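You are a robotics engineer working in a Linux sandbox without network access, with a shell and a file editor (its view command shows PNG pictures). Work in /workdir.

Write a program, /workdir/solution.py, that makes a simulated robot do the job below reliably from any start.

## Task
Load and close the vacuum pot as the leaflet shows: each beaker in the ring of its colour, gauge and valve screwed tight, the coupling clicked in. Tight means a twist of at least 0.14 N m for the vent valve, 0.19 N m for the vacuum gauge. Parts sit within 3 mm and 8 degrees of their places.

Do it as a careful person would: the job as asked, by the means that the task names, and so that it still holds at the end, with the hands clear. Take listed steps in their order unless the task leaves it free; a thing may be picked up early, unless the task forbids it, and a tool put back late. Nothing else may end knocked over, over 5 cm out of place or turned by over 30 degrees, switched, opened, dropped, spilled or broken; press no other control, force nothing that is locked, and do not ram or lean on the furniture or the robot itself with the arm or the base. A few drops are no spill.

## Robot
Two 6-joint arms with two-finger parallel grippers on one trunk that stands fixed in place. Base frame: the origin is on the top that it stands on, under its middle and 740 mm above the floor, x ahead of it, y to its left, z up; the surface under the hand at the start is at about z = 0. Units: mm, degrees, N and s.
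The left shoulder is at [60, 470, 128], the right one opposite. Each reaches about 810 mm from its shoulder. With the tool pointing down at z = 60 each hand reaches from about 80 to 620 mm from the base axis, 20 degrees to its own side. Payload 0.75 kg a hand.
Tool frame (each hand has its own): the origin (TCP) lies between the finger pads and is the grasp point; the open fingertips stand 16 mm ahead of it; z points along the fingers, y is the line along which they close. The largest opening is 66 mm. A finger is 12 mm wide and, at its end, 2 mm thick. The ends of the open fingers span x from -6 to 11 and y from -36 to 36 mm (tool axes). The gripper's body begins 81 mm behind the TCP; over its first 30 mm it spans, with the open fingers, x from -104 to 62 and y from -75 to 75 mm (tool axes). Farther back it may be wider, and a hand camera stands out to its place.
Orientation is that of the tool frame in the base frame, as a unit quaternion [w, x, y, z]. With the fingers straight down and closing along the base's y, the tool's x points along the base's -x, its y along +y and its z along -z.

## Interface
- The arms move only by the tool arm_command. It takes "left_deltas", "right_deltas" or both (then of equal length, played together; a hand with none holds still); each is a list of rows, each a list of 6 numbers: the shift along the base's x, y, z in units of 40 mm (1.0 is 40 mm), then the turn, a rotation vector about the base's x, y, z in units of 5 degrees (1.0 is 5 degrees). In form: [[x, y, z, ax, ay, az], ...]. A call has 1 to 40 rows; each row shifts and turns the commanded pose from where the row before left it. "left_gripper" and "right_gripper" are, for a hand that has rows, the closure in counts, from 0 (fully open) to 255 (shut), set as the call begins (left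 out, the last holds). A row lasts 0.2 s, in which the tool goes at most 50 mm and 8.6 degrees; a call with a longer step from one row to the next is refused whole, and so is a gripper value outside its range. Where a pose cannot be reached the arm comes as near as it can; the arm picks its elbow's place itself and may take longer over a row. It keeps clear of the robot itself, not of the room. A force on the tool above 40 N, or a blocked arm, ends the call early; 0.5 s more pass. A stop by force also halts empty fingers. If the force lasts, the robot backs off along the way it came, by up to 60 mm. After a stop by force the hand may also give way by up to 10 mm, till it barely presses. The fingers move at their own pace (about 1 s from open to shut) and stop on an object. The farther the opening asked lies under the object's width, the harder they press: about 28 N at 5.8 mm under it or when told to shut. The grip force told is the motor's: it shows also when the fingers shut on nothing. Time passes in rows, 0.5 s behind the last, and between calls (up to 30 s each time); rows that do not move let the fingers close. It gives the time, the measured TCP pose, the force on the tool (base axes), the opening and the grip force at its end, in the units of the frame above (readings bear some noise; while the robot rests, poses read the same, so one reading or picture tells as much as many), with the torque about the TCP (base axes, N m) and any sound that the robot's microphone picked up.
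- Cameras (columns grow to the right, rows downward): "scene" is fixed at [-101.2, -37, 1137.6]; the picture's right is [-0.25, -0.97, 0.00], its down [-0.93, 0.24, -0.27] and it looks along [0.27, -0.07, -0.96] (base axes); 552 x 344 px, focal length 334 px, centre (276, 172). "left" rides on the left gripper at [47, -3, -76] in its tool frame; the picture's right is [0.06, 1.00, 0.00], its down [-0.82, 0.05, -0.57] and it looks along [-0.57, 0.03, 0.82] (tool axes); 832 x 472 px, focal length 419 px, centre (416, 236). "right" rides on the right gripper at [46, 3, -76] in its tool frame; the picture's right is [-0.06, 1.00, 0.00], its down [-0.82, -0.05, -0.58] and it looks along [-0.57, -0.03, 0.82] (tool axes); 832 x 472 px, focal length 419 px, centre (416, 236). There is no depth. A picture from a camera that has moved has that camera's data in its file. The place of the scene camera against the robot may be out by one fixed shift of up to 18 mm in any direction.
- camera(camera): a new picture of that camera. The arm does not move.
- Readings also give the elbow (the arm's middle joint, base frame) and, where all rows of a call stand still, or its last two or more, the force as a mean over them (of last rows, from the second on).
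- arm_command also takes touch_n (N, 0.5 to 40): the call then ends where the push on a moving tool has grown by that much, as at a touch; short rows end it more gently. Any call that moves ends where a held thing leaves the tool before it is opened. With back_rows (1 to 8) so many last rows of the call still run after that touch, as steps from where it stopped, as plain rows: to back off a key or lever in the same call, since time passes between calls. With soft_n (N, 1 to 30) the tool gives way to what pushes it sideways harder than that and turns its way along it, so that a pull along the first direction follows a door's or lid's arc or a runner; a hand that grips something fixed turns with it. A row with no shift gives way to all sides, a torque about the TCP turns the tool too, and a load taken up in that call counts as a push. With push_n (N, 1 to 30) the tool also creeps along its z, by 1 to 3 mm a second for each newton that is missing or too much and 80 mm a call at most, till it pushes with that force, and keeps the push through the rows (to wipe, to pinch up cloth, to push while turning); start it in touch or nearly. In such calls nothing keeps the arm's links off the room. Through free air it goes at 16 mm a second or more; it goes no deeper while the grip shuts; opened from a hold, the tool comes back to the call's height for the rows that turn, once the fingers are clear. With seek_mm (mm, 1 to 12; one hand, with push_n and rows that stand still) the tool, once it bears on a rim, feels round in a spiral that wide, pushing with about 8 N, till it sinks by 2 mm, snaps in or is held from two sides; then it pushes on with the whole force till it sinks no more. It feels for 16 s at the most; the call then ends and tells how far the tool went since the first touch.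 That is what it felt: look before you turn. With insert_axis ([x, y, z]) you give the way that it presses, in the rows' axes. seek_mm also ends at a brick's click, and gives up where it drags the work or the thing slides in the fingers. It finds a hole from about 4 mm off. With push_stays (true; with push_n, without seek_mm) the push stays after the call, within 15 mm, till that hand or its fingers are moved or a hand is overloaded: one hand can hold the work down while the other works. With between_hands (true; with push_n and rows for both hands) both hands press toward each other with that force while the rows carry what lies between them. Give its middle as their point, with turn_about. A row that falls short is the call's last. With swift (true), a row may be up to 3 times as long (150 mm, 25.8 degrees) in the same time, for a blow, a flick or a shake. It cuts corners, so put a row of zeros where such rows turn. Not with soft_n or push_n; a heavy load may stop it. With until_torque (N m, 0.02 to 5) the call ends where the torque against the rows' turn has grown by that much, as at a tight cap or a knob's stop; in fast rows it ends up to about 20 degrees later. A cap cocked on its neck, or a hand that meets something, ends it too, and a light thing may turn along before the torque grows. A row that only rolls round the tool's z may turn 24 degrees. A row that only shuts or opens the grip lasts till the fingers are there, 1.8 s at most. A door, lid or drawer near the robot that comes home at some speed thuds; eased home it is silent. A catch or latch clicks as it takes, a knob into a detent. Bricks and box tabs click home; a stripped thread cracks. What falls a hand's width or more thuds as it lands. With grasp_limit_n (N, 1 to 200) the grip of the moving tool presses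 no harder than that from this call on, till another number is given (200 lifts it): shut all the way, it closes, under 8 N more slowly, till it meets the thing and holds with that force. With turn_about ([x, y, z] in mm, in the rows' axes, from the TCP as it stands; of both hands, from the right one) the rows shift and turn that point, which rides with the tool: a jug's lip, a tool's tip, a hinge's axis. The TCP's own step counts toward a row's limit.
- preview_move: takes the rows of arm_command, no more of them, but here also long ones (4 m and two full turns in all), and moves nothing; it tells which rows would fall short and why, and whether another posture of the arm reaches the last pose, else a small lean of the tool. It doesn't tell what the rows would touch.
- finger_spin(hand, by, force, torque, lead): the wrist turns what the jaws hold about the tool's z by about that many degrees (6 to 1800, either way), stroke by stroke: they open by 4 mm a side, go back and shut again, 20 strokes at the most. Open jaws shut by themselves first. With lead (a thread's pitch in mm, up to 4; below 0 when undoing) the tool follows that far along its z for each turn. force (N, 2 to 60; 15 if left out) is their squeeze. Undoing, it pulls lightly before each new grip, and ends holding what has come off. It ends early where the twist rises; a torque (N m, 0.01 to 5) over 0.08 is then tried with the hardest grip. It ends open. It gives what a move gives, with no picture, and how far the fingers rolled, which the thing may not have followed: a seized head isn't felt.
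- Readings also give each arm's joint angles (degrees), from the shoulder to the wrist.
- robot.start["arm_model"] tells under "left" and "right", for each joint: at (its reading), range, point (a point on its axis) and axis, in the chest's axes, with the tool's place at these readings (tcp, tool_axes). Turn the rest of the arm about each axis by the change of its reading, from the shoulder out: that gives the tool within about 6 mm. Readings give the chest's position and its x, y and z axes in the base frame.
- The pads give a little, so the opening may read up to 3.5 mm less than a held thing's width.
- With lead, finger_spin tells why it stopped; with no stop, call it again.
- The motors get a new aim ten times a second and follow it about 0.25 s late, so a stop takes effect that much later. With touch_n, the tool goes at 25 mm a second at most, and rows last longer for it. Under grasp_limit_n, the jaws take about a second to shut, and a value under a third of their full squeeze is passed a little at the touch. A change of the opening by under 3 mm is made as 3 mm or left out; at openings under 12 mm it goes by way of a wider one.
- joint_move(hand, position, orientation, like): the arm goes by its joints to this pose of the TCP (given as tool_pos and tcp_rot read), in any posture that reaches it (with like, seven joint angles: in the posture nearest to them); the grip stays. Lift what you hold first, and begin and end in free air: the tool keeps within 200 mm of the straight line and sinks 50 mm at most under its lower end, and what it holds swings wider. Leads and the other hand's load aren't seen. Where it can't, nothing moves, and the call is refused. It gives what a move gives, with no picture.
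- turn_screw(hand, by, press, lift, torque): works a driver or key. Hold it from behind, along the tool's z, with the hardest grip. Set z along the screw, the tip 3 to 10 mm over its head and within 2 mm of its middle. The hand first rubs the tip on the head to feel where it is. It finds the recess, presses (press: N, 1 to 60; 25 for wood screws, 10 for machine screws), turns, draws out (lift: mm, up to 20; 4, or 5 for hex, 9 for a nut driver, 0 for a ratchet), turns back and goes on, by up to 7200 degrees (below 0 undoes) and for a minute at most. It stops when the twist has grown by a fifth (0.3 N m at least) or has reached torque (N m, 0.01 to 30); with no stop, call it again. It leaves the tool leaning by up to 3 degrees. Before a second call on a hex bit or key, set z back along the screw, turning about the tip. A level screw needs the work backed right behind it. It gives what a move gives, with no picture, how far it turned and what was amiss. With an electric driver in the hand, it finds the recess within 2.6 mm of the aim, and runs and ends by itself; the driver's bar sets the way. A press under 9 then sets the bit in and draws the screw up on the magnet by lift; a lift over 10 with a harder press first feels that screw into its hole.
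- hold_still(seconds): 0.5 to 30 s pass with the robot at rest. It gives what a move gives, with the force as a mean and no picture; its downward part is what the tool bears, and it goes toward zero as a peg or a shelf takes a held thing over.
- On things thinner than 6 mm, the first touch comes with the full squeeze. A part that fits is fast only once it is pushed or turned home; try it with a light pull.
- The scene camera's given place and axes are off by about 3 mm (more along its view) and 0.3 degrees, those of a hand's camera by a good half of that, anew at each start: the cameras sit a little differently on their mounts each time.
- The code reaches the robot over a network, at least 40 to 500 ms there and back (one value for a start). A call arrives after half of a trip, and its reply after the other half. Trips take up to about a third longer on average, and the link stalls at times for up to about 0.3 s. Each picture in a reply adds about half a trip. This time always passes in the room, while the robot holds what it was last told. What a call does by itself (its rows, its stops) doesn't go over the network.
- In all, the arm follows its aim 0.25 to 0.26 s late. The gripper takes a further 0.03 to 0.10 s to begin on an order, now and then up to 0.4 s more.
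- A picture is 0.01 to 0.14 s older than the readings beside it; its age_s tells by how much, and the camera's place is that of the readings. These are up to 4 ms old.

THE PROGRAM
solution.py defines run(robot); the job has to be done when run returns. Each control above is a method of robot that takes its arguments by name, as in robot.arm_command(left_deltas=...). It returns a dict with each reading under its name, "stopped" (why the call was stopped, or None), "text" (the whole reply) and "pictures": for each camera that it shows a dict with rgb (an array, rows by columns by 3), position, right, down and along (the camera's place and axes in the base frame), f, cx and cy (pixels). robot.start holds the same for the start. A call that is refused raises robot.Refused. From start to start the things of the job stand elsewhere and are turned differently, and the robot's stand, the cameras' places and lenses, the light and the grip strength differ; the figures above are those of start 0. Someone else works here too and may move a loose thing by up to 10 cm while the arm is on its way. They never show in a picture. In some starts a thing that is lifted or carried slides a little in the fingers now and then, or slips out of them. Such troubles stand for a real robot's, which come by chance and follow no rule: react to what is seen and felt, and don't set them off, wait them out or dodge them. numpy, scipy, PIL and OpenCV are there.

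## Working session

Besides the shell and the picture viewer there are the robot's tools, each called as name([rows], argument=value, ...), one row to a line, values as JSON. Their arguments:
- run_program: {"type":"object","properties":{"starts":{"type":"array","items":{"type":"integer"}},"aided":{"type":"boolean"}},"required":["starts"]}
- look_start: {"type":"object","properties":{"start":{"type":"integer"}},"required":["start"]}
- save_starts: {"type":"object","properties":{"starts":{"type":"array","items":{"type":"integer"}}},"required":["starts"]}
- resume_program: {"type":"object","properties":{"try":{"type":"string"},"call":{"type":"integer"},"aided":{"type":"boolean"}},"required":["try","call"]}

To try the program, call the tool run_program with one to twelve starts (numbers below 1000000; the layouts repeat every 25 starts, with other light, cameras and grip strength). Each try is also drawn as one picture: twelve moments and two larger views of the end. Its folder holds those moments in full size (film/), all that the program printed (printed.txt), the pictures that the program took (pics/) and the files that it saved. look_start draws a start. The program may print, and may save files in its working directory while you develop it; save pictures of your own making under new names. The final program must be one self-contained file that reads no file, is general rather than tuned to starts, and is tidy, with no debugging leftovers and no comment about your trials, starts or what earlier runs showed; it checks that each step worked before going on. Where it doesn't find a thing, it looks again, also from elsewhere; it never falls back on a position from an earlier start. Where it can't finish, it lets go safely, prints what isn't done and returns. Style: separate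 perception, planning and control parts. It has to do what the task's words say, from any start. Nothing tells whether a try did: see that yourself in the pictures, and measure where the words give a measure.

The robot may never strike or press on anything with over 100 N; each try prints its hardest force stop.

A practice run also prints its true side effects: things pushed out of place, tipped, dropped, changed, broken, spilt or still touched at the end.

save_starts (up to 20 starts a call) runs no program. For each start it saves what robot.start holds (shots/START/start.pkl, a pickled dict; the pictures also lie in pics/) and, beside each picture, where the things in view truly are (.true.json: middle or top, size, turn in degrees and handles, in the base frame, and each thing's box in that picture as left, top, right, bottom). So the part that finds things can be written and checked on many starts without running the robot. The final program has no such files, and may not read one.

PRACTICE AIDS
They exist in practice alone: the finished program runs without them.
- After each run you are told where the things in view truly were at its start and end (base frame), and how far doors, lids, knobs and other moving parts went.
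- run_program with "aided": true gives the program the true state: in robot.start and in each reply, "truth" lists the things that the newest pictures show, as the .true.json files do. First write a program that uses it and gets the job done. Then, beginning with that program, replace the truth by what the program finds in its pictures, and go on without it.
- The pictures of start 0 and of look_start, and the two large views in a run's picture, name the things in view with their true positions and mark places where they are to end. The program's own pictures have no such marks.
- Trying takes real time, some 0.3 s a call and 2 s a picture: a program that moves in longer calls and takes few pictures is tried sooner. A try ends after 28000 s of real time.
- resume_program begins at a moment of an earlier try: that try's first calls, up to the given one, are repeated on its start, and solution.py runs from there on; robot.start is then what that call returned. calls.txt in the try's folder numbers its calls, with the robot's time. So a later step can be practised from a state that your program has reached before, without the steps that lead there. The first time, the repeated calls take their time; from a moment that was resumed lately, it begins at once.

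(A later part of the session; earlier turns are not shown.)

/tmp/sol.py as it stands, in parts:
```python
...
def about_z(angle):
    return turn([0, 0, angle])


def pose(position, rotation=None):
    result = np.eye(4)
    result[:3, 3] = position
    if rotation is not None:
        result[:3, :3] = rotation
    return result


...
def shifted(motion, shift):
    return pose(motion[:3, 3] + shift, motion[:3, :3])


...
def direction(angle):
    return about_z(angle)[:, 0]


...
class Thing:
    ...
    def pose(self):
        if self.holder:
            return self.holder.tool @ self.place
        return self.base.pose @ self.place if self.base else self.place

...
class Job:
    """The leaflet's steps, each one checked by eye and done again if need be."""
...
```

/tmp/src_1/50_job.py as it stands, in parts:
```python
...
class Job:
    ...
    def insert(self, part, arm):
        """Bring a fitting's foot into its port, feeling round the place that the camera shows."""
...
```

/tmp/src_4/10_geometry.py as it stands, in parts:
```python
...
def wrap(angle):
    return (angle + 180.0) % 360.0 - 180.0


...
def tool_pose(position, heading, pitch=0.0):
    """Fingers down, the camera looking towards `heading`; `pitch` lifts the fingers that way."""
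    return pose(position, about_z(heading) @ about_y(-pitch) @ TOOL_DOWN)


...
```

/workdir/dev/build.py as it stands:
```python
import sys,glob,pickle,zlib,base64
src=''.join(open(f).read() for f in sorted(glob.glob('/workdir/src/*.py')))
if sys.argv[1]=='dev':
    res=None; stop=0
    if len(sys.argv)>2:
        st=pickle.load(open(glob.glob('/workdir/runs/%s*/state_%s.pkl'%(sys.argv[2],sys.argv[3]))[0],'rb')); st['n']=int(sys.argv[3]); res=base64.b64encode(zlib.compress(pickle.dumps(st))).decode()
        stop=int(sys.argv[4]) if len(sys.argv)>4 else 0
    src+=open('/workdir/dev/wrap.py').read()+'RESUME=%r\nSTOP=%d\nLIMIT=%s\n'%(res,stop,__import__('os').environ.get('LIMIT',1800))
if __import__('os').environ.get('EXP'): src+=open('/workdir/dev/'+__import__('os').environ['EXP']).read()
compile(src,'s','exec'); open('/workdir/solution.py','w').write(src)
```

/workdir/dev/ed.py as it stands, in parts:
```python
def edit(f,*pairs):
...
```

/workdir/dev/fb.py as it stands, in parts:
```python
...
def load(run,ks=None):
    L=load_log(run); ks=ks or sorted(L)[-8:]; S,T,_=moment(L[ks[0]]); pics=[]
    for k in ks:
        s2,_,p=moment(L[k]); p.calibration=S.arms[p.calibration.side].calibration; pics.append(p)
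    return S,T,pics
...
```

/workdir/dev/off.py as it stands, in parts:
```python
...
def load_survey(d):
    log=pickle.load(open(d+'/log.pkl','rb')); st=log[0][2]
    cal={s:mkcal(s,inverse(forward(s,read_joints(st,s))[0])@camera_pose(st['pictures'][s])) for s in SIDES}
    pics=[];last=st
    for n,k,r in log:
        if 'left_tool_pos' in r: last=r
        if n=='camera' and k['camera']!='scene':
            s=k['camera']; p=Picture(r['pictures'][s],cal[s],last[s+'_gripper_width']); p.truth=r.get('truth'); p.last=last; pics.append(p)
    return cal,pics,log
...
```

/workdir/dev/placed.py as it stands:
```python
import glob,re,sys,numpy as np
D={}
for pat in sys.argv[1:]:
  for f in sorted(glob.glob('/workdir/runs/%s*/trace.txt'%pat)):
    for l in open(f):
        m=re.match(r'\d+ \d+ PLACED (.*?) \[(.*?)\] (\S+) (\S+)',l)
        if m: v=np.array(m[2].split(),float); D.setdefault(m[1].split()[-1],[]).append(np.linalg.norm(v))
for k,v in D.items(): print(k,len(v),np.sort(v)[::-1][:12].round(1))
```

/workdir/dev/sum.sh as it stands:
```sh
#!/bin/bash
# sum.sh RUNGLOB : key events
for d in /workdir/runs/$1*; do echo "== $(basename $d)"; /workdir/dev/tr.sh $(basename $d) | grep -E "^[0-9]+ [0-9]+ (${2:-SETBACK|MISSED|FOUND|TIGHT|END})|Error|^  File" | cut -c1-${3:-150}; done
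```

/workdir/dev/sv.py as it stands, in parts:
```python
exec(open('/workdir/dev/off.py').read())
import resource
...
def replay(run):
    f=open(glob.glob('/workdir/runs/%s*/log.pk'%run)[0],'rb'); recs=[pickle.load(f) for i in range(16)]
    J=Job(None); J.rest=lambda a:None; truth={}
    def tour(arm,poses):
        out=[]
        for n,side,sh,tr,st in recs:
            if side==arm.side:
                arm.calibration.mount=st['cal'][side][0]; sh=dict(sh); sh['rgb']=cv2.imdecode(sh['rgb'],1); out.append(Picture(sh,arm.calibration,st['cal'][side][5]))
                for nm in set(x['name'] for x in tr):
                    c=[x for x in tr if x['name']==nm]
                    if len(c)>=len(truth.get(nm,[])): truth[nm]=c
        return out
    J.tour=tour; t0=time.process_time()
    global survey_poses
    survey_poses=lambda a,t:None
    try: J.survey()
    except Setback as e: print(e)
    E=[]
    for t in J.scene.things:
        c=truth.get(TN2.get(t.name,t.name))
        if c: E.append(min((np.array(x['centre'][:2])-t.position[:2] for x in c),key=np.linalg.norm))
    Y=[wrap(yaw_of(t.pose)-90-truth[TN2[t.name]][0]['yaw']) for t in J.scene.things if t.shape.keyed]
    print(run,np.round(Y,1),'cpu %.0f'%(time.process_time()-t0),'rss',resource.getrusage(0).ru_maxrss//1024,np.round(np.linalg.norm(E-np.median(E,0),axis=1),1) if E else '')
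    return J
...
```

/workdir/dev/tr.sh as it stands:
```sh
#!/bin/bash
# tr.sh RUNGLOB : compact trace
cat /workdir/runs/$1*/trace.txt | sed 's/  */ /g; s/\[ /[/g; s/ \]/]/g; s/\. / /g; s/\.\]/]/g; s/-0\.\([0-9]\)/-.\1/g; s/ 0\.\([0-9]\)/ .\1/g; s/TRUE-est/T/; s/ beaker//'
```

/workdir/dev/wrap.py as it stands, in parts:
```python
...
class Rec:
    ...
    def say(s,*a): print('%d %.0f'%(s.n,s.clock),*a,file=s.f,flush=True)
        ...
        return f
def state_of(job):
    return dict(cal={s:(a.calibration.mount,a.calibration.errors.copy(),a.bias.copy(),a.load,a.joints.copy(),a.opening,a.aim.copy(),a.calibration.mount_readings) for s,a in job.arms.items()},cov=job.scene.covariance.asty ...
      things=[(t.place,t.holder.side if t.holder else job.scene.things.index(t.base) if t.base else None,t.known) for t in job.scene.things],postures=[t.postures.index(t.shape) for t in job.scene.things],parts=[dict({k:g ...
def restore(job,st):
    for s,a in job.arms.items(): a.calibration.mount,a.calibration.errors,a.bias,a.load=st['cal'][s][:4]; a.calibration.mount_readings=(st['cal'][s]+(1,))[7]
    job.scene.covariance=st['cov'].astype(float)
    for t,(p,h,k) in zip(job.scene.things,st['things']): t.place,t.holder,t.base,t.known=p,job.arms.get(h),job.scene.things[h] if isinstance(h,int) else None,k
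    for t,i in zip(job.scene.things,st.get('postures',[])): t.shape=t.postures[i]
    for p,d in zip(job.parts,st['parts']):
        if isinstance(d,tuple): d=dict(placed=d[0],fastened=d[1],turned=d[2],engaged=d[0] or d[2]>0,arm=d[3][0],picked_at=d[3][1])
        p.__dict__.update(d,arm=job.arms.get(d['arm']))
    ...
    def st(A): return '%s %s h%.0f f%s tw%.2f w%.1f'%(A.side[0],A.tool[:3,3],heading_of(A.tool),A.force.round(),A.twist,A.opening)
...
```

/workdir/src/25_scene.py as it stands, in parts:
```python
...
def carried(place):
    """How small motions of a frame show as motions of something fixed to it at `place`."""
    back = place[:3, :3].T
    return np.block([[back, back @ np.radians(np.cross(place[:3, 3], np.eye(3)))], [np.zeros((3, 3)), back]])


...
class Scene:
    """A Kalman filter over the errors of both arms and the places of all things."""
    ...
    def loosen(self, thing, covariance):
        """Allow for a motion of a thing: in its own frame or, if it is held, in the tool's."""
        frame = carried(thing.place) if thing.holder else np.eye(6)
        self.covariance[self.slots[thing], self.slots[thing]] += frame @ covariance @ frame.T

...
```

```bash
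cd /workdir; python - <<'EOF'
import sys; sys.path.insert(0,'/workdir/dev')
from ed import edit
edit('src/25_scene.py','''        """Allow for a motion of a thing: in its own frame or, if it is held, in the tool's."""
        frame = carried(thing.place) if thing.holder else np.eye(6)
''','''        """Allow for a motion of a thing, in its own frame or if held in the tool's. A round one's turn is left out."""
        frame = carried(thing.place) if thing.holder else np.eye(6)
        frame[5] *= thing.shape.keyed
''')
edit('dev/sv.py',"    J.tour=tour;","    SU=[];of=Scene.fuse\n    def fz(s,t,si,r=1.0):\n        x=of(s,t,si,r); SU.extend([x]*(r==1)); return x\n    J.scene.fuse=fz.__get__(J.scene); J.tour=tour;","    print(run,np.round(Y,1),","    print(run,'su %.1f %.1f rej %d/%d'%(*np.percentile(SU,[50,85]),np.sum(np.array(SU)>30),len(SU)),J.arms['right'].calibration.errors[9:11],np.round(Y,1),")
EOF
awk 'length>120 {print FILENAME":"FNR": "length}' src/*.py; export OMP_NUM_THREADS=1 OPENBLAS_NUM_THREADS=1; python dev/sv.py 059_start13{1,2,3,4,5,6} > /tmp/a.txt & python dev/sv.py 058_start13{7,8} 051_start12{5,6,7,8} > /tmp/b.txt; wait; cat /tmp/a.txt /tmp/b.txt
```

```text
059_start131 su 2.0 6.0 rej 0/79 [-0.28  0.55] [ 0.6 -0.1 -0.2] cpu 51 rss 292 [0.9 2.2 0.5 0.3 0.  0.5 0.2 2.8 0.7 0.7 0.7]
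059_start132 su 1.4 6.0 rej 1/77 [ 0.27 -0.97] [0.3 0.4 0.4] cpu 48 rss 300 [1.7 3.5 0.8 0.4 0.  0.7 0.4 4.4 1.  1.  1.1]
059_start133 su 1.9 6.3 rej 0/80 [0.22 0.33] [ 0.1 -0.5 -0.5] cpu 51 rss 309 [1.7 3.8 0.7 0.5 0.  0.5 0.5 4.7 1.  1.1 1.1]
059_start134 su 1.9 5.1 rej 0/80 [0.25 0.01] [0.5 0.4 0.3] cpu 50 rss 315 [1.3 2.5 1.  0.1 0.3 0.8 0.7 3.1 0.4 0.4 0.3]
059_start135 su 1.8 6.3 rej 1/78 [-0.42  0.17] [0.1 0.6 0.6] cpu 51 rss 315 [1.3 2.2 0.6 0.3 0.  0.6 0.4 3.5 0.8 0.7 0.8]
059_start136 su 1.6 4.5 rej 0/85 [0.1 0.2] [ 0.3 -0.1 -0.2] cpu 51 rss 322 [1.  2.3 0.3 0.5 0.4 0.3 0.4 3.4 0.8 1.2 0.9]
058_start137 su 1.6 4.1 rej 0/78 [-0.04 -0.23] [0.7 0.4 0.4] cpu 52 rss 293 [1.4 2.7 0.6 0.5 0.  0.7 0.4 3.7 0.9 0.9 1.1]
058_start138 su 2.0 6.8 rej 0/82 [0.04 0.33] [ 0.  -0.2 -0.1] cpu 57 rss 300 [1.3 1.8 0.5 0.4 0.1 0.6 0.3 2.8 0.9 0.9 1.1]
051_start125 su 1.5 5.3 rej 0/78 [-0.2  -0.02] [0.7 0.2 0.2] cpu 52 rss 300 [0.5 1.1 0.5 0.3 0.1 0.4 0.2 1.3 0.3 0.2 0.4]
051_start126 su 1.5 4.3 rej 0/85 [ 0.12 -0.04] [-0.5 -0.7 -0.7] cpu 52 rss 302 [1.  2.5 0.6 0.5 0.2 0.6 0.3 2.6 0.8 0.7 0.9]
051_start127 su 1.6 6.4 rej 0/81 [-0.49 -0.13] [-1.  -0.5 -0.5] cpu 54 rss 311 [3.7 6.5 1.8 0.8 0.  1.5 1.2 8.4 2.3 2.3 2.6]
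051_start128 su 2.0 6.4 rej 0/84 [0.08 0.06] [-0.3 -0.3 -0.3] cpu 50 rss 318 [0.9 1.  0.1 0.1 0.  0.2 0.1 0.7 0.2 0.2 0.2]
```

```bash
cd /workdir; cat > dev/mkstate.py <<'EOF'
import pickle,glob,sys
d=glob.glob('/workdir/runs/%s*'%sys.argv[1])[0]; f=open(d+'/log.pk','rb')
while 1:
    r=pickle.load(f)
    if r[0]==int(sys.argv[2]): pickle.dump(r[4],open(d+'/state_%d.pkl'%r[0],'wb')); break
EOF
python dev/mkstate.py 059_start132 131; grep -n "^13[01]" runs/059_start132/calls.txt | cut -c1-100; python - <<'EOF'
import sys; sys.path.insert(0,'/workdir/dev')
from ed import edit
edit('dev/wrap.py',"def state_of(job):\n    return dict(","def state_of(job):\n    return dict(picked={s:a.picked_at for s,a in job.arms.items()},",
"    job.scene.covariance=st['cov']","    for s,a in job.arms.items(): a.picked_at=st.get('picked',{}).get(s)\n    job.scene.covariance=st['cov']")
import pickle,numpy as np
exec(open('/workdir/src/10_geometry.py').read())
f='/workdir/runs/059_start132/state_131.pkl'; st=pickle.load(open(f,'rb')); st['picked']={'left':tool_pose([62.7,187.3,53.5],-99)}; pickle.dump(st,open(f,'wb'))
EOF
LIMIT=600 python dev/build.py dev 059_start132 131 2
```

```text
130:130 224.0 s camera
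131:131 224.2 s camera
```

resume_program(try="runs/059_start132", call=131, aided=true)

```text
start 132: the program ran to its end; ended at 548 s after 258 calls; force stops 0; side effects: none; picture: runs/060_start132/film.png
truly, at the start (base frame, mm): vacuum pot middle [218.0, -19.0, 37.0], turned -83.0 degrees; beaker carrier middle [72.0, 187.0, 37.0], turned -90.0 degrees; red resin beaker middle [236.0, -311.0, 34.0], turned -90.0 degrees; red resin beaker middle [236.0, -239.0, 34.0], turned -90.0 degrees; grey resin beaker middle [164.0, -239.0, 34.0], turned -90.0 degrees; white resin beaker middle [164.0, -311.0, 34.0], turned -90.0 degrees; sealing ring middle [200.0, -275.0, 14.0], turned -90.0 degrees; acrylic lid middle [210.0, 305.0, 30.0], turned -90.0 degrees; vacuum gauge middle [35.0, -265.0, 36.0], turned -90.0 degrees; vent valve middle [35.0, -190.0, 36.0], turned -90.0 degrees; hose coupling middle [35.0, -340.0, 37.0], turned -90.0 degrees; vacuum lid board middle [150.0, 255.0, 4.0], turned -90.0 degrees; beaker board middle [150.0, -275.0, 13.0], turned -90.0 degrees
truly, at the end (base frame, mm): vacuum pot middle [218.0, -19.0, 37.0], turned -83.0 degrees; beaker carrier middle [217.0, -19.0, 37.0], turned -83.0 degrees; red resin beaker middle [236.0, -311.0, 34.0], turned -90.0 degrees; red resin beaker middle [244.0, 15.0, 38.0], turned -91.0 degrees; grey resin beaker middle [164.0, -239.0, 34.0], turned -90.0 degrees; white resin beaker middle [164.0, -311.0, 34.0], turned -90.0 degrees; sealing ring middle [200.0, -275.0, 14.0], turned -90.0 degrees; acrylic lid middle [210.0, 305.0, 30.0], turned -90.0 degrees; vacuum gauge middle [35.0, -265.0, 36.0], turned -90.0 degrees; vent valve middle [35.0, -190.0,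 36.0], turned -90.0 degrees; hose coupling middle [35.0, -340.0, 37.0], turned -90.0 degrees; beaker board middle [150.0, -275.0, 13.0], turned -90.0 degrees; vacuum lid board middle [150.0, 255.0, 4.0], turned -90.0 degrees; vacuum pot leaflet middle [445.0, -34.0, 133.0], turned -89.0 degrees
Setback: the carrier hangs askew in the fingers.
Giving up: something has come out of place. Not done: white beaker, grey beaker, red beaker, sealing ring, lid, vacuum gauge, vent valve, hose coupling
```

```bash
cd /workdir; dev/tr.sh 060 | grep -vE " (grip|settle) |NONE" | cut -c1-132 | head -70
```

```text
133 226 CHECKPOINT 133 fit carrier
135 228 move r [195.9 -238.9 145.6] h86 f[8 5 4] tw0.08 w65.9 e [-.3 1.6 .6]
135 228 CHECKPOINT 135 enter carrier
135 228 ENTER carrier real 4 
135 228 LINE_UP carrier real 4 ((80.0,), array([0., 0., 0]))
136 229 move l [210.8 -20.6 135.7] h-98 f[-6 22 -7] tw-.03 w15.1 e [-.9 -.1 2.5]
140 231 obs carrier H l #138 sup .90 n279 s17 [209.3 -31 93.3] tilt 20.8 T [6.2 -11.2 -25.6] y-0 t21 z64
140 231 obs carrier H r #140 sup .81 n197 s6 [209.3 -30.9 93.5] tilt 20.8 T [6.2 -11.3 -25.7] y-0 t21 z64
140 231 obs pot r #140 sup .51 n342 s8 [210.8 -20.6 -.5] tilt .1 T [7.2 1.6 .5] y5 t0 z0
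140 231 SETBACK the carrier hangs askew in the fingers
140 231 RECOVER carrier real 13 
145 238 back_off [12] l [210 -19.5 150.3] h-98 f[3 -14 -2] tw-.03 w15.1
145 238 START_AFRESH carrier real 19 
145 238 PUT_BACK carrier real 19 
146 239 move l [210.3 -19.6 167.3] h-98 f[-5 16 -9] tw-.01 w15.1 e [0.4 -.1 1.5]
147 244 move l [62 182.7 166.9] h-99 f[1 -12 3] tw-.01 w15.1 e [-.7 -2.6 1.2]
148 247 move l [63.1 182.8 61.8] h-99 f[-1 -3 8] tw0.03 w15.1 e [0.4 -2.5 .2]
159 255 sink [10] l [62.5 185.5 52.7] h-99 f[-2 9 11] tw0.00 w15.1
161 258 move l [62.5 188.6 119.1] h-99 f[-0 1 -9] tw-.02 w40.0 e [-.3 2.2 -.6]
161 258 FIND pot
162 260 move l [62.8 187.8 192.4] h-99 f[-1 1 -8] tw-.02 w40.0 e [0.3 -.8 -2.6]
163 263 move l [231.1 330.9 249.5] h-30 f[-7 5 -9] tw-.05 w40.0 e [1.1 .9 -.5]
165 265 move r [195.7 -239.7 154.6] h87 f[-0 2 -8] tw-.10 w65.9 e [-0 -.5 -.4]
166 272 move r [158.5 -151.5 178.2] h-90 f[-1 -6 -2] tw-.01 w65.9 e [0.3 .1 -.6]
169 276 move r [59.2 -177.8 154.5] h-40 f[1 3 4] tw0.04 w65.9 e [1.1 -1.4 -.5]
170 277 move r [58.4 -177.6 126.4] h-40 f[-1 2 5] tw-.06 w65.9 e [0.4 -1.2 -.6]
173 279 move r [58 -176.9 156.6] h-40 f[-0 -0 -9] tw0.08 w65.9 e [-.6 .3 1.6]
174 281 move r [38.8 -252.7 226] h-0 f[-1 9 4] tw-.04 w65.9 e [-1.3 -2 .3]
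177 286 move r [106.4 -296.8 242.1] h60 f[-4 -7 -8] tw-.03 w65.9 e [-.2 -.2 .6]
180 289 move r [151.7 -105.7 220.5] h70 f[-3 -13 -6] tw-.09 w65.9 e [0.8 -1.1 1]
183 293 move r [232 -105.5 184.6] h120 f[1 4 6] tw-.06 w65.9 e [1.2 -1.5 -.2]
186 296 move r [205.3 -337.8 178] h135 f[6 8 2] tw-.01 w65.9 e [0.3 -1.2 -.8]
189 300 move r [225.8 -250.9 216.6] h-170 f[-4 -8 -5] tw-.07 w65.9 e [0.2 -.4 -.1]
191 301 obs pot r #179 sup .87 n108 s3 [210.7 -20 -1.2] tilt .0 T [7.3 1 1.2] y0 t0 z0
191 301 obs pot r #182 sup .72 n539 s29 [211.2 -18.1 -1.1] tilt .1 T [6.8 -.8 1.1] y-1 t0 z0
191 301 obs pot r #185 sup .68 n416 s9 [211.2 -18 -.8] tilt .1 T [6.8 -1 .8] y-1 t0 z0
191 301 obs pot r #188 sup .83 n93 s10 [211.2 -18 -.6] tilt .1 T [6.8 -1 .6] y-1 t0 z0
191 301 obs pot r #191 sup .65 n113 s3 [211.2 -18 -.5] tilt .1 T [6.8 -1 .5] y-1 t0 z0
191 301 FOUND pot [211.2 -18 -.5] 0 8 T [6.8 -1 .5] y-1 t0 z0
191 301 FIND carrier
192 318 move r [229.1 -329.5 251.5] h30 f[2 2 -4] tw0.07 w65.9 e [-.9 .5 1.5]
194 325 move l [155 152 179.7] h90 f[-2 11 -4] tw0.00 w65.9 e [-.4 -.8 .9]
197 328 move l [57.7 178.7 156.1] h40 f[0 -2 5] tw-.02 w65.9 e [0.4 -.4 1.1]
198 329 move l [57 178.2 126.3] h40 f[-0 -2 6] tw0.05 w65.9 e [-.2 -1 -.9]
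201 331 move l [56.1 179 154.6] h40 f[1 1 -7] tw-.07 w65.9 e [-.6 -.6 -.4]
202 334 move l [39.9 252.3 227.1] h0 f[-1 -9 4] tw0.04 w65.9 e [-1.3 -1.2 1.7]
205 338 move l [109 297.8 242.1] h-60 f[-4 7 -8] tw0.00 w65.9 e [-.5 .6 1.1]
208 341 move l [154.2 107 219.2] h-70 f[-3 15 -7] tw0.02 w65.9 e [0.4 2.5 -.1]
211 345 move l [233.5 104.5 184.7] h-120 f[-1 1 3] tw0.06 w65.9 e [1.1 2.8 0]
214 348 move l [208.1 333.7 179.5] h-135 f[6 -8 3] tw0.00 w65.9 e [2 -.2 .7]
217 352 move l [225.6 246.8 216.2] h170 f[-4 9 -7] tw0.08 w65.9 e [1.6 -1.1 -.2]
219 353 obs carrier l #196 sup .87 n528 s6 [61.9 186 8.6] tilt .0 T [9.1 -0 -.6] y-1 t0 z8
219 353 obs carrier l #200 sup .90 n424 s9 [61.8 186.3 8.1] tilt .0 T [9.2 -.3 -.1] y-0 t0 z8
219 353 obs carrier l #204 sup .97 n595 s3 [61.8 186.3 8.2] tilt .0 T [9.2 -.3 -.2] y-0 t0 z8
219 353 obs carrier l #207 sup .97 n404 s4 [61.7 186.4 8.2] tilt .0 T [9.3 -.4 -.2] y-0 t0 z8
219 353 obs carrier l #210 sup .86 n51 s5 [61.7 186.4 8.1] tilt .0 T [9.2 -.4 -.1] y-0 t0 z8
219 353 obs carrier l #213 sup .92 n368 s1 [61.7 186.3 8.1] tilt .0 T [9.2 -.3 -.1] y-0 t0 z8
219 353 obs carrier l #216 sup .93 n678 s8 [61.7 186.3 8] tilt .0 T [9.3 -.3 -0] y-0 t0 z8
219 353 obs carrier l #219 sup .94 n596 s4 [61.7 186.3 7.9] tilt .0 T [9.3 -.3 .1] y-0 t0 z8
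219 353 FOUND carrier [61.7 186.3 7.9] 0 -1 T [9.3 -.3 .1] y-0 t0 z8
221 387 move r [195.5 -237.2 197.3] h86 f[6 6 4] tw0.06 w65.9 e [-.6 .7 2.3]
222 388 move r [196.6 -238.9 144.7] h86 f[-1 1 7] tw0.12 w65.9 e [0.5 -.9 -.3]
222 388 PICK carrier real 171 
225 395 move l [61.4 172.3 194.9] h-102 f[0 10 -6] tw-.09 w65.9 e [-.4 .9 -.1]
226 396 move l [61 171.7 155.6] h-101 f[0 -2 7] tw0.02 w65.9 e [-.8 .4 1.6]
228 397 obs carrier l #228 sup .88 n408 s5 [61.5 186.6 8] tilt .0 T [9.4 -.6 0] y-0 t0 z8
231 399 move l [60.9 187.6 98.8] h-101 f[-0 -1 7] tw0.00 w40.0 e [-.6 1.1 -.2]
233 400 obs carrier l #233 sup .88 n431 s1 [61.8 186.5 7.9] tilt .0 T [9.2 -.5 .1] y-0 t0 z8
236 404 move l [61.5 185.7 53.4] h-101 f[0 -2 6] tw0.03 w40.0 e [-.3 -.8 -.5]
238 405 obs carrier l #238 sup .83 n374 s1 [61.9 186.6 7.9] tilt .0 T [9.1 -.6 .1] y-0 t0 z8
```

```bash
cd /workdir; cp -r src /tmp/src_5; LIMIT=2200 python dev/build.py dev
```

```text
(no output)
```

run_program(starts=[137,138,139,140,141,142,143,144], aided=true)

```text
start 137: the program ran to its end; ended at 1203 s after 1061 calls; force stops 0; side effects: none; picture: runs/061_start137/film.png
truly, at the start (base frame, mm): vacuum pot middle [180.0, -20.0, 37.0], turned -90.0 degrees; beaker carrier middle [72.0, 187.0, 37.0], turned -90.0 degrees; red resin beaker middle [236.0, -311.0, 34.0], turned -90.0 degrees; red resin beaker middle [236.0, -239.0, 34.0], turned -90.0 degrees; grey resin beaker middle [164.0, -239.0, 34.0], turned -90.0 degrees; white resin beaker middle [164.0, -311.0, 34.0], turned -90.0 degrees; sealing ring middle [200.0, -275.0, 14.0], turned -90.0 degrees; acrylic lid middle [210.0, 305.0, 30.0], turned -90.0 degrees; vacuum gauge middle [35.0, -265.0, 36.0], turned -90.0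 degrees; vent valve middle [35.0, -190.0, 36.0], turned -90.0 degrees; hose coupling middle [35.0, -340.0, 37.0], turned -90.0 degrees; beaker board middle [150.0, -275.0, 13.0], turned -90.0 degrees; vacuum lid board middle [150.0, 255.0, 4.0], turned -90.0 degrees
truly, at the end (base frame, mm): vacuum pot middle [180.0, -20.0, 37.0], turned -90.0 degrees; beaker carrier middle [181.0, -21.0, 37.0], turned -89.0 degrees; red resin beaker middle [150.0, -51.0, 38.0], turned -84.0 degrees; red resin beaker middle [209.0, 11.0, 38.0], turned -95.0 degrees; grey resin beaker middle [212.0, -49.0, 38.0], turned -18.0 degrees; white resin beaker middle [150.0, 9.0, 38.0], turned -9.0 degrees; sealing ring middle [179.0, -20.0, 75.0], turned -84.0 degrees; acrylic lid middle [180.0, -21.0, 90.0], turned -89.0 degrees; vacuum gauge middle [180.0, -21.0, 123.0], turned -11.0 degrees; vent valve middle [179.0, 39.0, 123.0], turned -12.0 degrees; hose coupling middle [181.0, -81.0, 124.0], turned -101.0 degrees; beaker board middle [150.0, -275.0, 13.0], turned -90.0 degrees; vacuum lid board middle [150.0, 255.0, 4.0], turned -90.0 degrees; vacuum pot leaflet middle [430.0, -40.0, 133.0], turned -89.0 degrees
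The vacuum pot is loaded and closed.

start 138: the program ran to its end; ended at 1193 s after 1015 calls; force stops 0; side effects: none; picture: runs/061_start138/film.png
truly, at the start (base frame, mm): vacuum pot middle [202.0, -32.0, 37.0], turned -88.0 degrees; beaker carrier middle [70.0, 166.0, 37.0], turned -88.0 degrees; red resin beaker middle [236.0, -311.0, 34.0], turned -90.0 degrees; red resin beaker middle [236.0, -239.0, 34.0], turned -90.0 degrees; grey resin beaker middle [164.0, -239.0, 34.0], turned -90.0 degrees; white resin beaker middle [164.0, -311.0, 34.0], turned -90.0 degrees; sealing ring middle [200.0, -275.0, 14.0], turned -90.0 degrees; acrylic lid middle [203.0, 289.0, 30.0], turned -88.0 degrees; vacuum gauge middle [35.0, -265.0, 36.0], turned -90.0 degrees; vent valve middle [35.0, -190.0, 36.0], turned -90.0 degrees; beaker board middle [150.0, -275.0, 13.0], turned -90.0 degrees; vacuum lid board middle [145.0, 237.0, 4.0], turned -88.0 degrees
truly, at the end (base frame, mm): vacuum pot middle [202.0, -32.0, 37.0], turned -88.0 degrees; beaker carrier middle [202.0, -32.0, 37.0], turned -87.0 degrees; red resin beaker middle [173.0, -64.0, 38.0], turned -83.0 degrees; red resin beaker middle [231.0, 0.0, 38.0], turned -94.0 degrees; grey resin beaker middle [235.0, -60.0, 38.0], turned -17.0 degrees; white resin beaker middle [171.0, -2.0, 38.0], turned -8.0 degrees; sealing ring middle [203.0, -33.0, 75.0], turned -85.0 degrees; acrylic lid middle [202.0, -34.0, 90.0], turned -87.0 degrees; vacuum gauge middle [202.0, -34.0, 123.0], turned 4.0 degrees; vent valve middle [199.0, 26.0, 123.0], turned -6.0 degrees; hose coupling middle [205.0, -93.0, 124.0], turned -103.0 degrees; beaker board middle [150.0, -276.0, 13.0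], turned -90.0 degrees; vacuum lid board middle [145.0, 237.0, 4.0], turned -88.0 degrees; vacuum pot leaflet middle [439.0, -7.0, 133.0], turned -87.0 degrees
The vacuum pot is loaded and closed.

start 139: the program ran to its end; ended at 1195 s after 1062 calls; force stops 0; side effects: none; picture: runs/061_start139/film.png
truly, at the start (base frame, mm): vacuum pot middle [180.0, -20.0, 37.0], turned -90.0 degrees; beaker carrier middle [65.0, 185.0, 37.0], turned -89.0 degrees; red resin beaker middle [236.0, -311.0, 34.0], turned -90.0 degrees; red resin beaker middle [236.0, -239.0, 34.0], turned -90.0 degrees; grey resin beaker middle [164.0, -239.0, 34.0], turned -90.0 degrees; white resin beaker middle [164.0, -311.0, 34.0], turned -90.0 degrees; sealing ring middle [200.0, -275.0, 14.0], turned -90.0 degrees; acrylic lid middle [201.0, 306.0, 30.0], turned -89.0 degrees; vacuum gauge middle [35.0, -265.0, 36.0], turned -90.0 degrees; vent valve middle [35.0, -190.0, 36.0], turned -90.0 degrees; hose coupling middle [35.0, -340.0, 37.0], turned -90.0 degrees; beaker board middle [150.0, -275.0, 13.0], turned -90.0 degrees; vacuum pot leaflet middle [442.0, -44.0, 133.0], turned -95.0 degrees; vacuum lid board middle [142.0, 255.0, 4.0], turned -89.0 degrees
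truly, at the end (base frame, mm): vacuum pot middle [180.0, -20.0, 37.0], turned -90.0 degrees; beaker carrier middle [180.0, -21.0, 37.0], turned -89.0 degrees; red resin beaker middle [150.0, -51.0, 38.0], turned -84.0 degrees; red resin beaker middle [210.0, 10.0, 38.0], turned -95.0 degrees; grey resin beaker middle [211.0, -50.0, 38.0], turned -20.0 degrees; white resin beaker middle [150.0, 8.0, 38.0], turned -9.0 degrees; sealing ring middle [180.0, -21.0, 75.0], turned -87.0 degrees; acrylic lid middle [180.0, -21.0, 90.0], turned -90.0 degrees; vacuum gauge middle [180.0, -21.0, 123.0], turned 2.0 degrees; vent valve middle [180.0, 39.0, 123.0], turned -53.0 degrees; hose coupling middle [179.0, -80.0, 124.0], turned -99.0 degrees; beaker board middle [151.0, -276.0, 13.0], turned -90.0 degrees; vacuum lid board middle [142.0, 255.0, 4.0], turned -89.0 degrees; vacuum pot leaflet middle [442.0, -44.0, 133.0], turned -95.0 degrees
The vacuum pot is loaded and closed.

start 140: the program ran to its end; ended at 1136 s after 991 calls; force stops 0; side effects: none; picture: runs/061_start140/film.png
truly, at the start (base frame, mm): vacuum pot middle [180.0, -20.0, 37.0], turned -90.0 degrees; beaker carrier middle [80.0, 183.0, 37.0], turned -88.0 degrees; red resin beaker middle [236.0, -311.0, 34.0], turned -90.0 degrees; red resin beaker middle [236.0, -239.0, 34.0], turned -90.0 degrees; grey resin beaker middle [164.0, -239.0, 34.0], turned -90.0 degrees; white resin beaker middle [164.0, -311.0, 34.0], turned -90.0 degrees; sealing ring middle [200.0, -275.0, 14.0], turned -90.0 degrees; acrylic lid middle [214.0, 307.0, 30.0], turned -88.0 degrees; vacuum gauge middle [35.0, -265.0, 36.0], turned -90.0 degrees; vent valve middle [35.0, -190.0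, 36.0], turned -90.0 degrees; hose coupling middle [35.0, -340.0, 37.0], turned -90.0 degrees; vacuum lid board middle [156.0, 255.0, 4.0], turned -88.0 degrees; beaker board middle [150.0, -275.0, 13.0], turned -90.0 degrees; vacuum pot leaflet middle [445.0, -14.0, 133.0], turned -92.0 degrees
truly, at the end (base frame, mm): vacuum pot middle [180.0, -20.0, 37.0], turned -90.0 degrees; beaker carrier middle [180.0, -20.0, 37.0], turned -90.0 degrees; red resin beaker middle [150.0, -50.0, 38.0], turned -87.0 degrees; red resin beaker middle [210.0, 11.0, 38.0], turned -154.0 degrees; grey resin beaker middle [211.0, -50.0, 38.0], turned -21.0 degrees; white resin beaker middle [150.0, 11.0, 38.0], turned -12.0 degrees; sealing ring middle [180.0, -21.0, 75.0], turned -87.0 degrees; acrylic lid middle [180.0, -21.0, 90.0], turned -89.0 degrees; vacuum gauge middle [180.0, -21.0, 123.0], turned 2.0 degrees; vent valve middle [179.0, 39.0, 123.0], turned -10.0 degrees; hose coupling middle [181.0, -81.0, 124.0], turned -102.0 degrees; beaker board middle [150.0, -277.0, 13.0], turned -90.0 degrees; vacuum lid board middle [156.0, 255.0, 4.0], turned -88.0 degrees; vacuum pot leaflet middle [445.0, -14.0, 133.0], turned -92.0 degrees
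Setback: the red beaker is not where it was.
The vacuum pot is loaded and closed.

start 141: the program ran to its end; ended at 1217 s after 1082 calls; force stops 0; side effects: none; picture: runs/061_start141/film.png
truly, at the start (base frame, mm): vacuum pot middle [218.0, -9.0, 37.0], turned -91.0 degrees; beaker carrier middle [72.0, 187.0, 37.0], turned -90.0 degrees; red resin beaker middle [236.0, -311.0, 34.0], turned -90.0 degrees; red resin beaker middle [236.0, -239.0, 34.0], turned -90.0 degrees; grey resin beaker middle [164.0, -239.0, 34.0], turned -90.0 degrees; white resin beaker middle [164.0, -311.0, 34.0], turned -90.0 degrees; sealing ring middle [200.0, -275.0, 14.0], turned -90.0 degrees; acrylic lid middle [210.0, 305.0, 30.0], turned -90.0 degrees; vacuum gauge middle [35.0, -265.0, 36.0], turned -90.0 degrees; hose coupling middle [35.0, -340.0, 37.0], turned -90.0 degrees; beaker board middle [150.0, -275.0, 13.0], turned -90.0 degrees; vacuum lid board middle [150.0, 255.0, 4.0], turned -90.0 degrees
truly, at the end (base frame, mm): vacuum pot middle [218.0, -9.0, 37.0], turned -91.0 degrees; beaker carrier middle [218.0, -10.0, 37.0], turned -90.0 degrees; red resin beaker middle [248.0, 21.0, 38.0], turned -86.0 degrees; red resin beaker middle [189.0, -39.0, 38.0], turned -97.0 degrees; grey resin beaker middle [248.0, -39.0, 38.0], turned -21.0 degrees; white resin beaker middle [188.0, 19.0, 38.0], turned -11.0 degrees; sealing ring middle [218.0, -9.0, 75.0], turned -87.0 degrees; acrylic lid middle [218.0, -10.0, 90.0], turned -92.0 degrees; vacuum gauge middle [218.0, -10.0, 123.0], turned -1.0 degrees; vent valve middle [220.0, 50.0, 123.0], turned 3.0 degrees; hose coupling middle [215.0, -70.0, 124.0], turned -106.0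 degrees; beaker board middle [150.0, -276.0, 13.0], turned -90.0 degrees; vacuum lid board middle [150.0, 255.0, 4.0], turned -90.0 degrees; vacuum pot leaflet middle [444.0, -18.0, 133.0], turned -94.0 degrees
The vacuum pot is loaded and closed.

start 142: the program ran to its end; ended at 1046 s after 973 calls; force stops 0; side effects: none; picture: runs/061_start142/film.png
truly, at the start (base frame, mm): vacuum pot middle [201.0, -14.0, 37.0], turned -92.0 degrees; beaker carrier middle [72.0, 187.0, 37.0], turned -90.0 degrees; red resin beaker middle [244.0, -299.0, 34.0], turned -88.0 degrees; red resin beaker middle [242.0, -227.0, 34.0], turned -88.0 degrees; grey resin beaker middle [170.0, -230.0, 34.0], turned -88.0 degrees; white resin beaker middle [172.0, -301.0, 34.0], turned -88.0 degrees; sealing ring middle [207.0, -264.0, 14.0], turned -88.0 degrees; acrylic lid middle [210.0, 305.0, 30.0], turned -90.0 degrees; vacuum gauge middle [42.0, -260.0, 36.0], turned -88.0 degrees; vent valve middle [39.0, -185.0, 36.0], turned -88.0 degrees; hose coupling middle [44.0, -335.0, 37.0], turned -88.0 degrees; vacuum pot leaflet middle [439.0, -5.0, 133.0], turned -89.0 degrees; vacuum lid board middle [150.0, 255.0, 4.0], turned -90.0 degrees; beaker board middle [157.0, -266.0, 13.0], turned -88.0 degrees
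truly, at the end (base frame, mm): vacuum pot middle [201.0, -14.0, 37.0], turned -92.0 degrees; beaker carrier middle [203.0, -15.0, 37.0], turned -92.0 degrees; red resin beaker middle [236.0, 15.0, 38.0], turned -88.0 degrees; red resin beaker middle [171.0, -43.0, 38.0], turned -99.0 degrees; grey resin beaker middle [233.0, -46.0, 38.0], turned -22.0 degrees; white resin beaker middle [174.0, 18.0, 38.0], turned -13.0 degrees; sealing ring middle [202.0, -15.0, 75.0], turned -83.0 degrees; acrylic lid middle [201.0, -16.0, 90.0], turned -94.0 degrees; vacuum gauge middle [201.0, -16.0, 123.0], turned 0.0 degrees; vent valve middle [205.0, 44.0, 123.0], turned 0.0 degrees; hose coupling middle [198.0, -76.0, 124.0], turned -98.0 degrees; beaker board middle [158.0, -268.0, 13.0], turned -88.0 degrees; vacuum lid board middle [150.0, 255.0, 4.0], turned -90.0 degrees; vacuum pot leaflet middle [439.0, -5.0, 133.0], turned -89.0 degrees
The vacuum pot is loaded and closed.

start 143: the program ran to its end; ended at 1115 s after 958 calls; force stops 0; side effects: none; picture: runs/061_start143/film.png
truly, at the start (base frame, mm): vacuum pot middle [186.0, -18.0, 37.0], turned -94.0 degrees; beaker carrier middle [73.0, 187.0, 37.0], turned -90.0 degrees; red resin beaker middle [236.0, -311.0, 34.0], turned -90.0 degrees; red resin beaker middle [236.0, -239.0, 34.0], turned -90.0 degrees; grey resin beaker middle [164.0, -239.0, 34.0], turned -90.0 degrees; white resin beaker middle [164.0, -311.0, 34.0], turned -90.0 degrees; sealing ring middle [200.0, -275.0, 14.0], turned -90.0 degrees; acrylic lid middle [211.0, 305.0, 30.0], turned -90.0 degrees; vacuum gauge middle [35.0, -265.0, 36.0], turned -90.0 degrees; vent valve middle [35.0, -190.0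, 36.0], turned -90.0 degrees; hose coupling middle [35.0, -340.0, 37.0], turned -90.0 degrees; beaker board middle [150.0, -275.0, 13.0], turned -90.0 degrees; vacuum lid board middle [151.0, 255.0, 4.0], turned -90.0 degrees; vacuum pot leaflet middle [438.0, -17.0, 133.0], turned -91.0 degrees
truly, at the end (base frame, mm): vacuum pot middle [186.0, -18.0, 37.0], turned -94.0 degrees; beaker carrier middle [188.0, -18.0, 37.0], turned -95.0 degrees; red resin beaker middle [220.0, 10.0, 38.0], turned -93.0 degrees; red resin beaker middle [154.0, -46.0, 38.0], turned -103.0 degrees; grey resin beaker middle [215.0, -51.0, 38.0], turned -27.0 degrees; white resin beaker middle [160.0, 15.0, 38.0], turned -18.0 degrees; sealing ring middle [186.0, -19.0, 75.0], turned -86.0 degrees; acrylic lid middle [187.0, -19.0, 90.0], turned -95.0 degrees; vacuum gauge middle [187.0, -19.0, 123.0], turned -6.0 degrees; vent valve middle [192.0, 41.0, 123.0], turned -19.0 degrees; hose coupling middle [181.0, -78.0, 124.0], turned -102.0 degrees; beaker board middle [150.0, -275.0, 13.0], turned -90.0 degrees; vacuum lid board middle [151.0, 255.0, 4.0], turned -90.0 degrees; vacuum pot leaflet middle [438.0, -17.0, 133.0], turned -91.0 degrees
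The vacuum pot is loaded and closed.

start 144: the program ran to its end; ended at 1393 s after 927 calls; force stops 0; side effects: none; picture: runs/061_start144/film.png
truly, at the start (base frame, mm): vacuum pot middle [190.0, -31.0, 37.0], turned -92.0 degrees; beaker carrier middle [68.0, 184.0, 37.0], turned -91.0 degrees; red resin beaker middle [236.0, -311.0, 34.0], turned -90.0 degrees; red resin beaker middle [236.0, -239.0, 34.0], turned -90.0 degrees; grey resin beaker middle [164.0, -239.0, 34.0], turned -90.0 degrees; white resin beaker middle [164.0, -311.0, 34.0], turned -90.0 degrees; sealing ring middle [200.0, -275.0, 14.0], turned -90.0 degrees; acrylic lid middle [207.0, 301.0, 30.0], turned -91.0 degrees; vacuum gauge middle [35.0, -265.0, 36.0], turned -90.0 degrees; vent valve middle [35.0, -190.0, 36.0], turned -90.0 degrees; hose coupling middle [35.0, -340.0, 37.0], turned -90.0 degrees; beaker board middle [150.0, -275.0, 13.0], turned -90.0 degrees; vacuum pot leaflet middle [429.0, -40.0, 133.0], turned -92.0 degrees; vacuum lid board middle [147.0, 251.0, 4.0], turned -91.0 degrees
truly, at the end (base frame, mm): vacuum pot middle [190.0, -32.0, 37.0], turned -92.0 degrees; beaker carrier middle [189.0, -31.0, 37.0], turned -91.0 degrees; red resin beaker middle [221.0, -1.0, 38.0], turned -89.0 degrees; red resin beaker middle [158.0, -60.0, 38.0], turned -100.0 degrees; grey resin beaker middle [220.0, -63.0, 38.0], turned -24.0 degrees; white resin beaker middle [161.0, 0.0, 38.0], turned -15.0 degrees; sealing ring middle [190.0, -33.0, 75.0], turned -86.0 degrees; acrylic lid middle [190.0, -33.0, 90.0], turned -92.0 degrees; vacuum gauge middle [190.0, -33.0, 123.0], turned -21.0 degrees; vent valve middle [192.0,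 27.0, 123.0], turned -29.0 degrees; hose coupling middle [187.0, -93.0, 124.0], turned -103.0 degrees; beaker board middle [150.0, -277.0, 13.0], turned -90.0 degrees; vacuum lid board middle [147.0, 251.0, 4.0], turned -91.0 degrees; vacuum pot leaflet middle [429.0, -40.0, 133.0], turned -92.0 degrees
The vacuum pot is loaded and closed.
```

```bash
cd /workdir; dev/sum.sh 061 "SETBACK|FOUND|TIGHT|END|VERIF" 130; grep -c MISSED runs/061*/trace.txt | tr '\n' ' '; python dev/placed.py 061
```

```text
== 061_start137
834 935 TIGHT vacuum gauge 1452 1.47 9 9 10 7 11 4 12 12 12 13 12 8 6 11 22 28 28 31 36 38
969 1099 TIGHT vent valve 1460 1.46 8 8 5 5 7 4 5 4 6 4 7 4 5 7 7 14 16 19 21 25 21 30 25
1059 1197 VERIFIED 1.3 1.1 .3 1.3 1.2 1.0 1.8 .6 .4 .7
1061 1203 END real 1403 cpu 116
== 061_start138
729 866 TIGHT vacuum gauge 1444 1.66 10 7 7 7 8 5 9 9 9 10 13 19 20 24 28 27 32 30 36 41
888 1053 TIGHT vent valve 1464 1.46 5 5 6 1 6 7 5 6 6 3 5 4 7 9 4 5 9 10 19 19 23 25 26
1013 1187 VERIFIED .7 .2 .9 .6 .5 1.0 1.8 .7 .6 .4
1015 1193 END real 1374 cpu 115
== 061_start139
835 928 TIGHT vacuum gauge 1442 1.53 5 5 3 3 8 6 11 3 7 5 12 16 17 21 25 31 28 28 39
962 1080 TIGHT vent valve 1506 1.54 7 3 6 5 3 6 8 3 4 3 6 3 6 4 8 4 7 6 7 4 5 8 8 9 4 7 5 12 17 18 19 23 24 28
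1060 1188 VERIFIED 1.3 .1 .3 .9 1.4 1.0 1.7 .6 .5 1.5
1062 1195 END real 1440 cpu 115
== 061_start140
154 219 SETBACK the red is not where it was
184 260 FOUND red [216.2 -261.4 8.2] 0 -0 T [-2.2 1.4 -.2] y0 t0 z8
761 875 TIGHT vacuum gauge 1440 1.50 4 2 7 5 7 6 7 5 7 11 12 21 22 26 23 30 32 35
895 1031 TIGHT vent valve 1466 1.50 5 2 5 5 6 8 8 10 8 10 6 9 7 5 4 6 6 14 12 20 18 21 22 30
989 1130 VERIFIED .6 .3 1.2 .4 .7 1.0 2.0 .9 .6 .9
991 1136 END real 1327 cpu 121
== 061_start141
779 881 TIGHT vacuum gauge 1438 1.53 6 6 9 3 11 7 6 7 10 11 11 23 24 28 28 31 39
953 1078 TIGHT vent valve 1452 1.50 0 4 1 4 -2 5 6 3 4 5 4 11 3 1 7 12 15 11 17 17 23 21
1080 1211 VERIFIED 1.3 .7 1.0 .7 .9 .3 1.6 .6 .7 .5
1082 1217 END real 1425 cpu 115
== 061_start142
756 806 TIGHT vacuum gauge 1438 1.55 2 0 4 1 5 2 0 7 0 10 10 20 23 19 26 20 28 35
886 953 TIGHT vent valve 1448 1.71 7 1 7 3 1 4 6 3 6 10 8 5 9 16 15 16 18 25 21 25 28
971 1040 VERIFIED 1.5 1.0 .8 1.0 .9 .3 1.9 .7 .6 .6
973 1046 END real 1269 cpu 105
== 061_start143
713 832 TIGHT vacuum gauge 1442 1.66 5 3 7 8 7 6 8 4 10 8 12 17 21 28 30 32 37 40
847 991 TIGHT vent valve 1470 1.50 3 7 3 1 4 1 6 10 7 7 7 6 5 5 7 7 2 9 13 17 13 18 20 21 24 24
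956 1109 VERIFIED 1.5 .9 1.1 .7 1.3 .8 1.9 .9 .8 .7
958 1115 END real 1348 cpu 111
== 061_start144
714 1070 TIGHT vacuum gauge 1460 1.63 11 7 12 10 9 4 10 7 8 9 12 7 9 7 14 20 28 28 33 38 34 39 43
843 1266 TIGHT vent valve 1482 1.57 7 12 6 2 9 7 7 6 10 8 8 3 2 4 4 4 7 4 7 2 14 12 12 17 23 21 32 26
925 1386 VERIFIED .7 .5 .9 1.0 .6 .4 2.1 .8 .7 .8
927 1393 END real 1533 cpu 112
runs/061_start137/trace.txt:4 runs/061_start138/trace.txt:2 runs/061_start139/trace.txt:3 runs/061_start140/trace.txt:1 runs/061_start141/trace.txt:3 runs/061_start142/trace.txt:1 runs/061_start143/trace.txt:1 runs/061_start144/trace.txt:0 carrier 8 [1.9 1.6 1.6 1.3 1.  0.6 0.5 0.5]
beaker 32 [1.4 1.3 1.3 1.2 1.2 1.2 1.1 1.  1.  1.  1.  0.9]
ring 8 [1.  0.9 0.9 0.9 0.8 0.4 0.3 0.3]
lid 8 [2.2 2.  1.6 1.3 0.9 0.7 0.7 0.3]
gauge 8 [1.4 0.9 0.8 0.8 0.7 0.5 0.4 0.3]
valve 8 [1.1 0.7 0.5 0.5 0.3 0.3 0.2 0.1]
coupling 8 [0.9 0.5 0.5 0.4 0.3 0.3 0.2 0.2]
```

View /workdir/runs/061_start139/film.png

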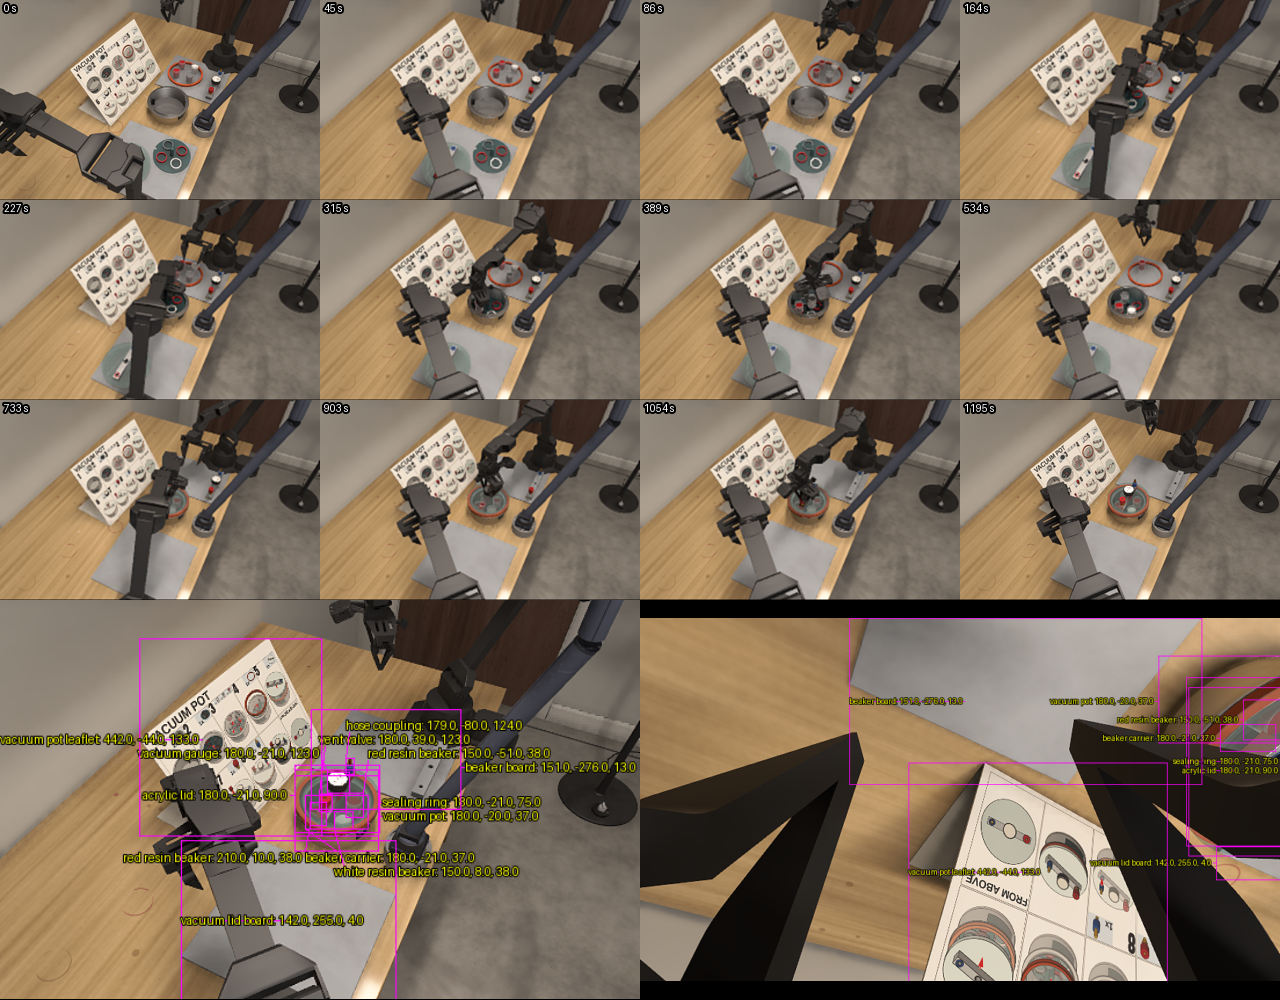

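```bash
cd /workdir; cat > dev/x_lost.py <<'EOF'

_fit=Job.fit
def _lost(self,part):
    R=self.arms['right'].robot; i=self.parts.index(part)
    mode=int(abs(R.start['right_tool_pos'][0]*10+R.start['left_tool_pos'][1]*10))%3 if MODE is None else MODE
    rng=np.random.default_rng(int(abs(R.start['right_tool_pos'][0]*10))+i)
    t=self.pot if (i+mode)%3==0 else part.thing
    d=rng.choice([8,14,30,60,90]) if t is not self.pot else rng.choice([8,14,30,50]); a=rng.uniform(-100,100)
    yaw=rng.uniform(-25,25)*t.shape.keyed*d/60
    t.place=shifted(t.place@pose([0,0,0],about_z(yaw)),d*direction(a)); R.say('INJECT',t.name,d,'%.0f yaw %.0f'%(a,yaw))
    return _fit(self,part)
Job.fit=_lost
MODE=None
EOF
LIMIT=3000 EXP=x_lost.py python dev/build.py dev
```

```text
(no output)
```

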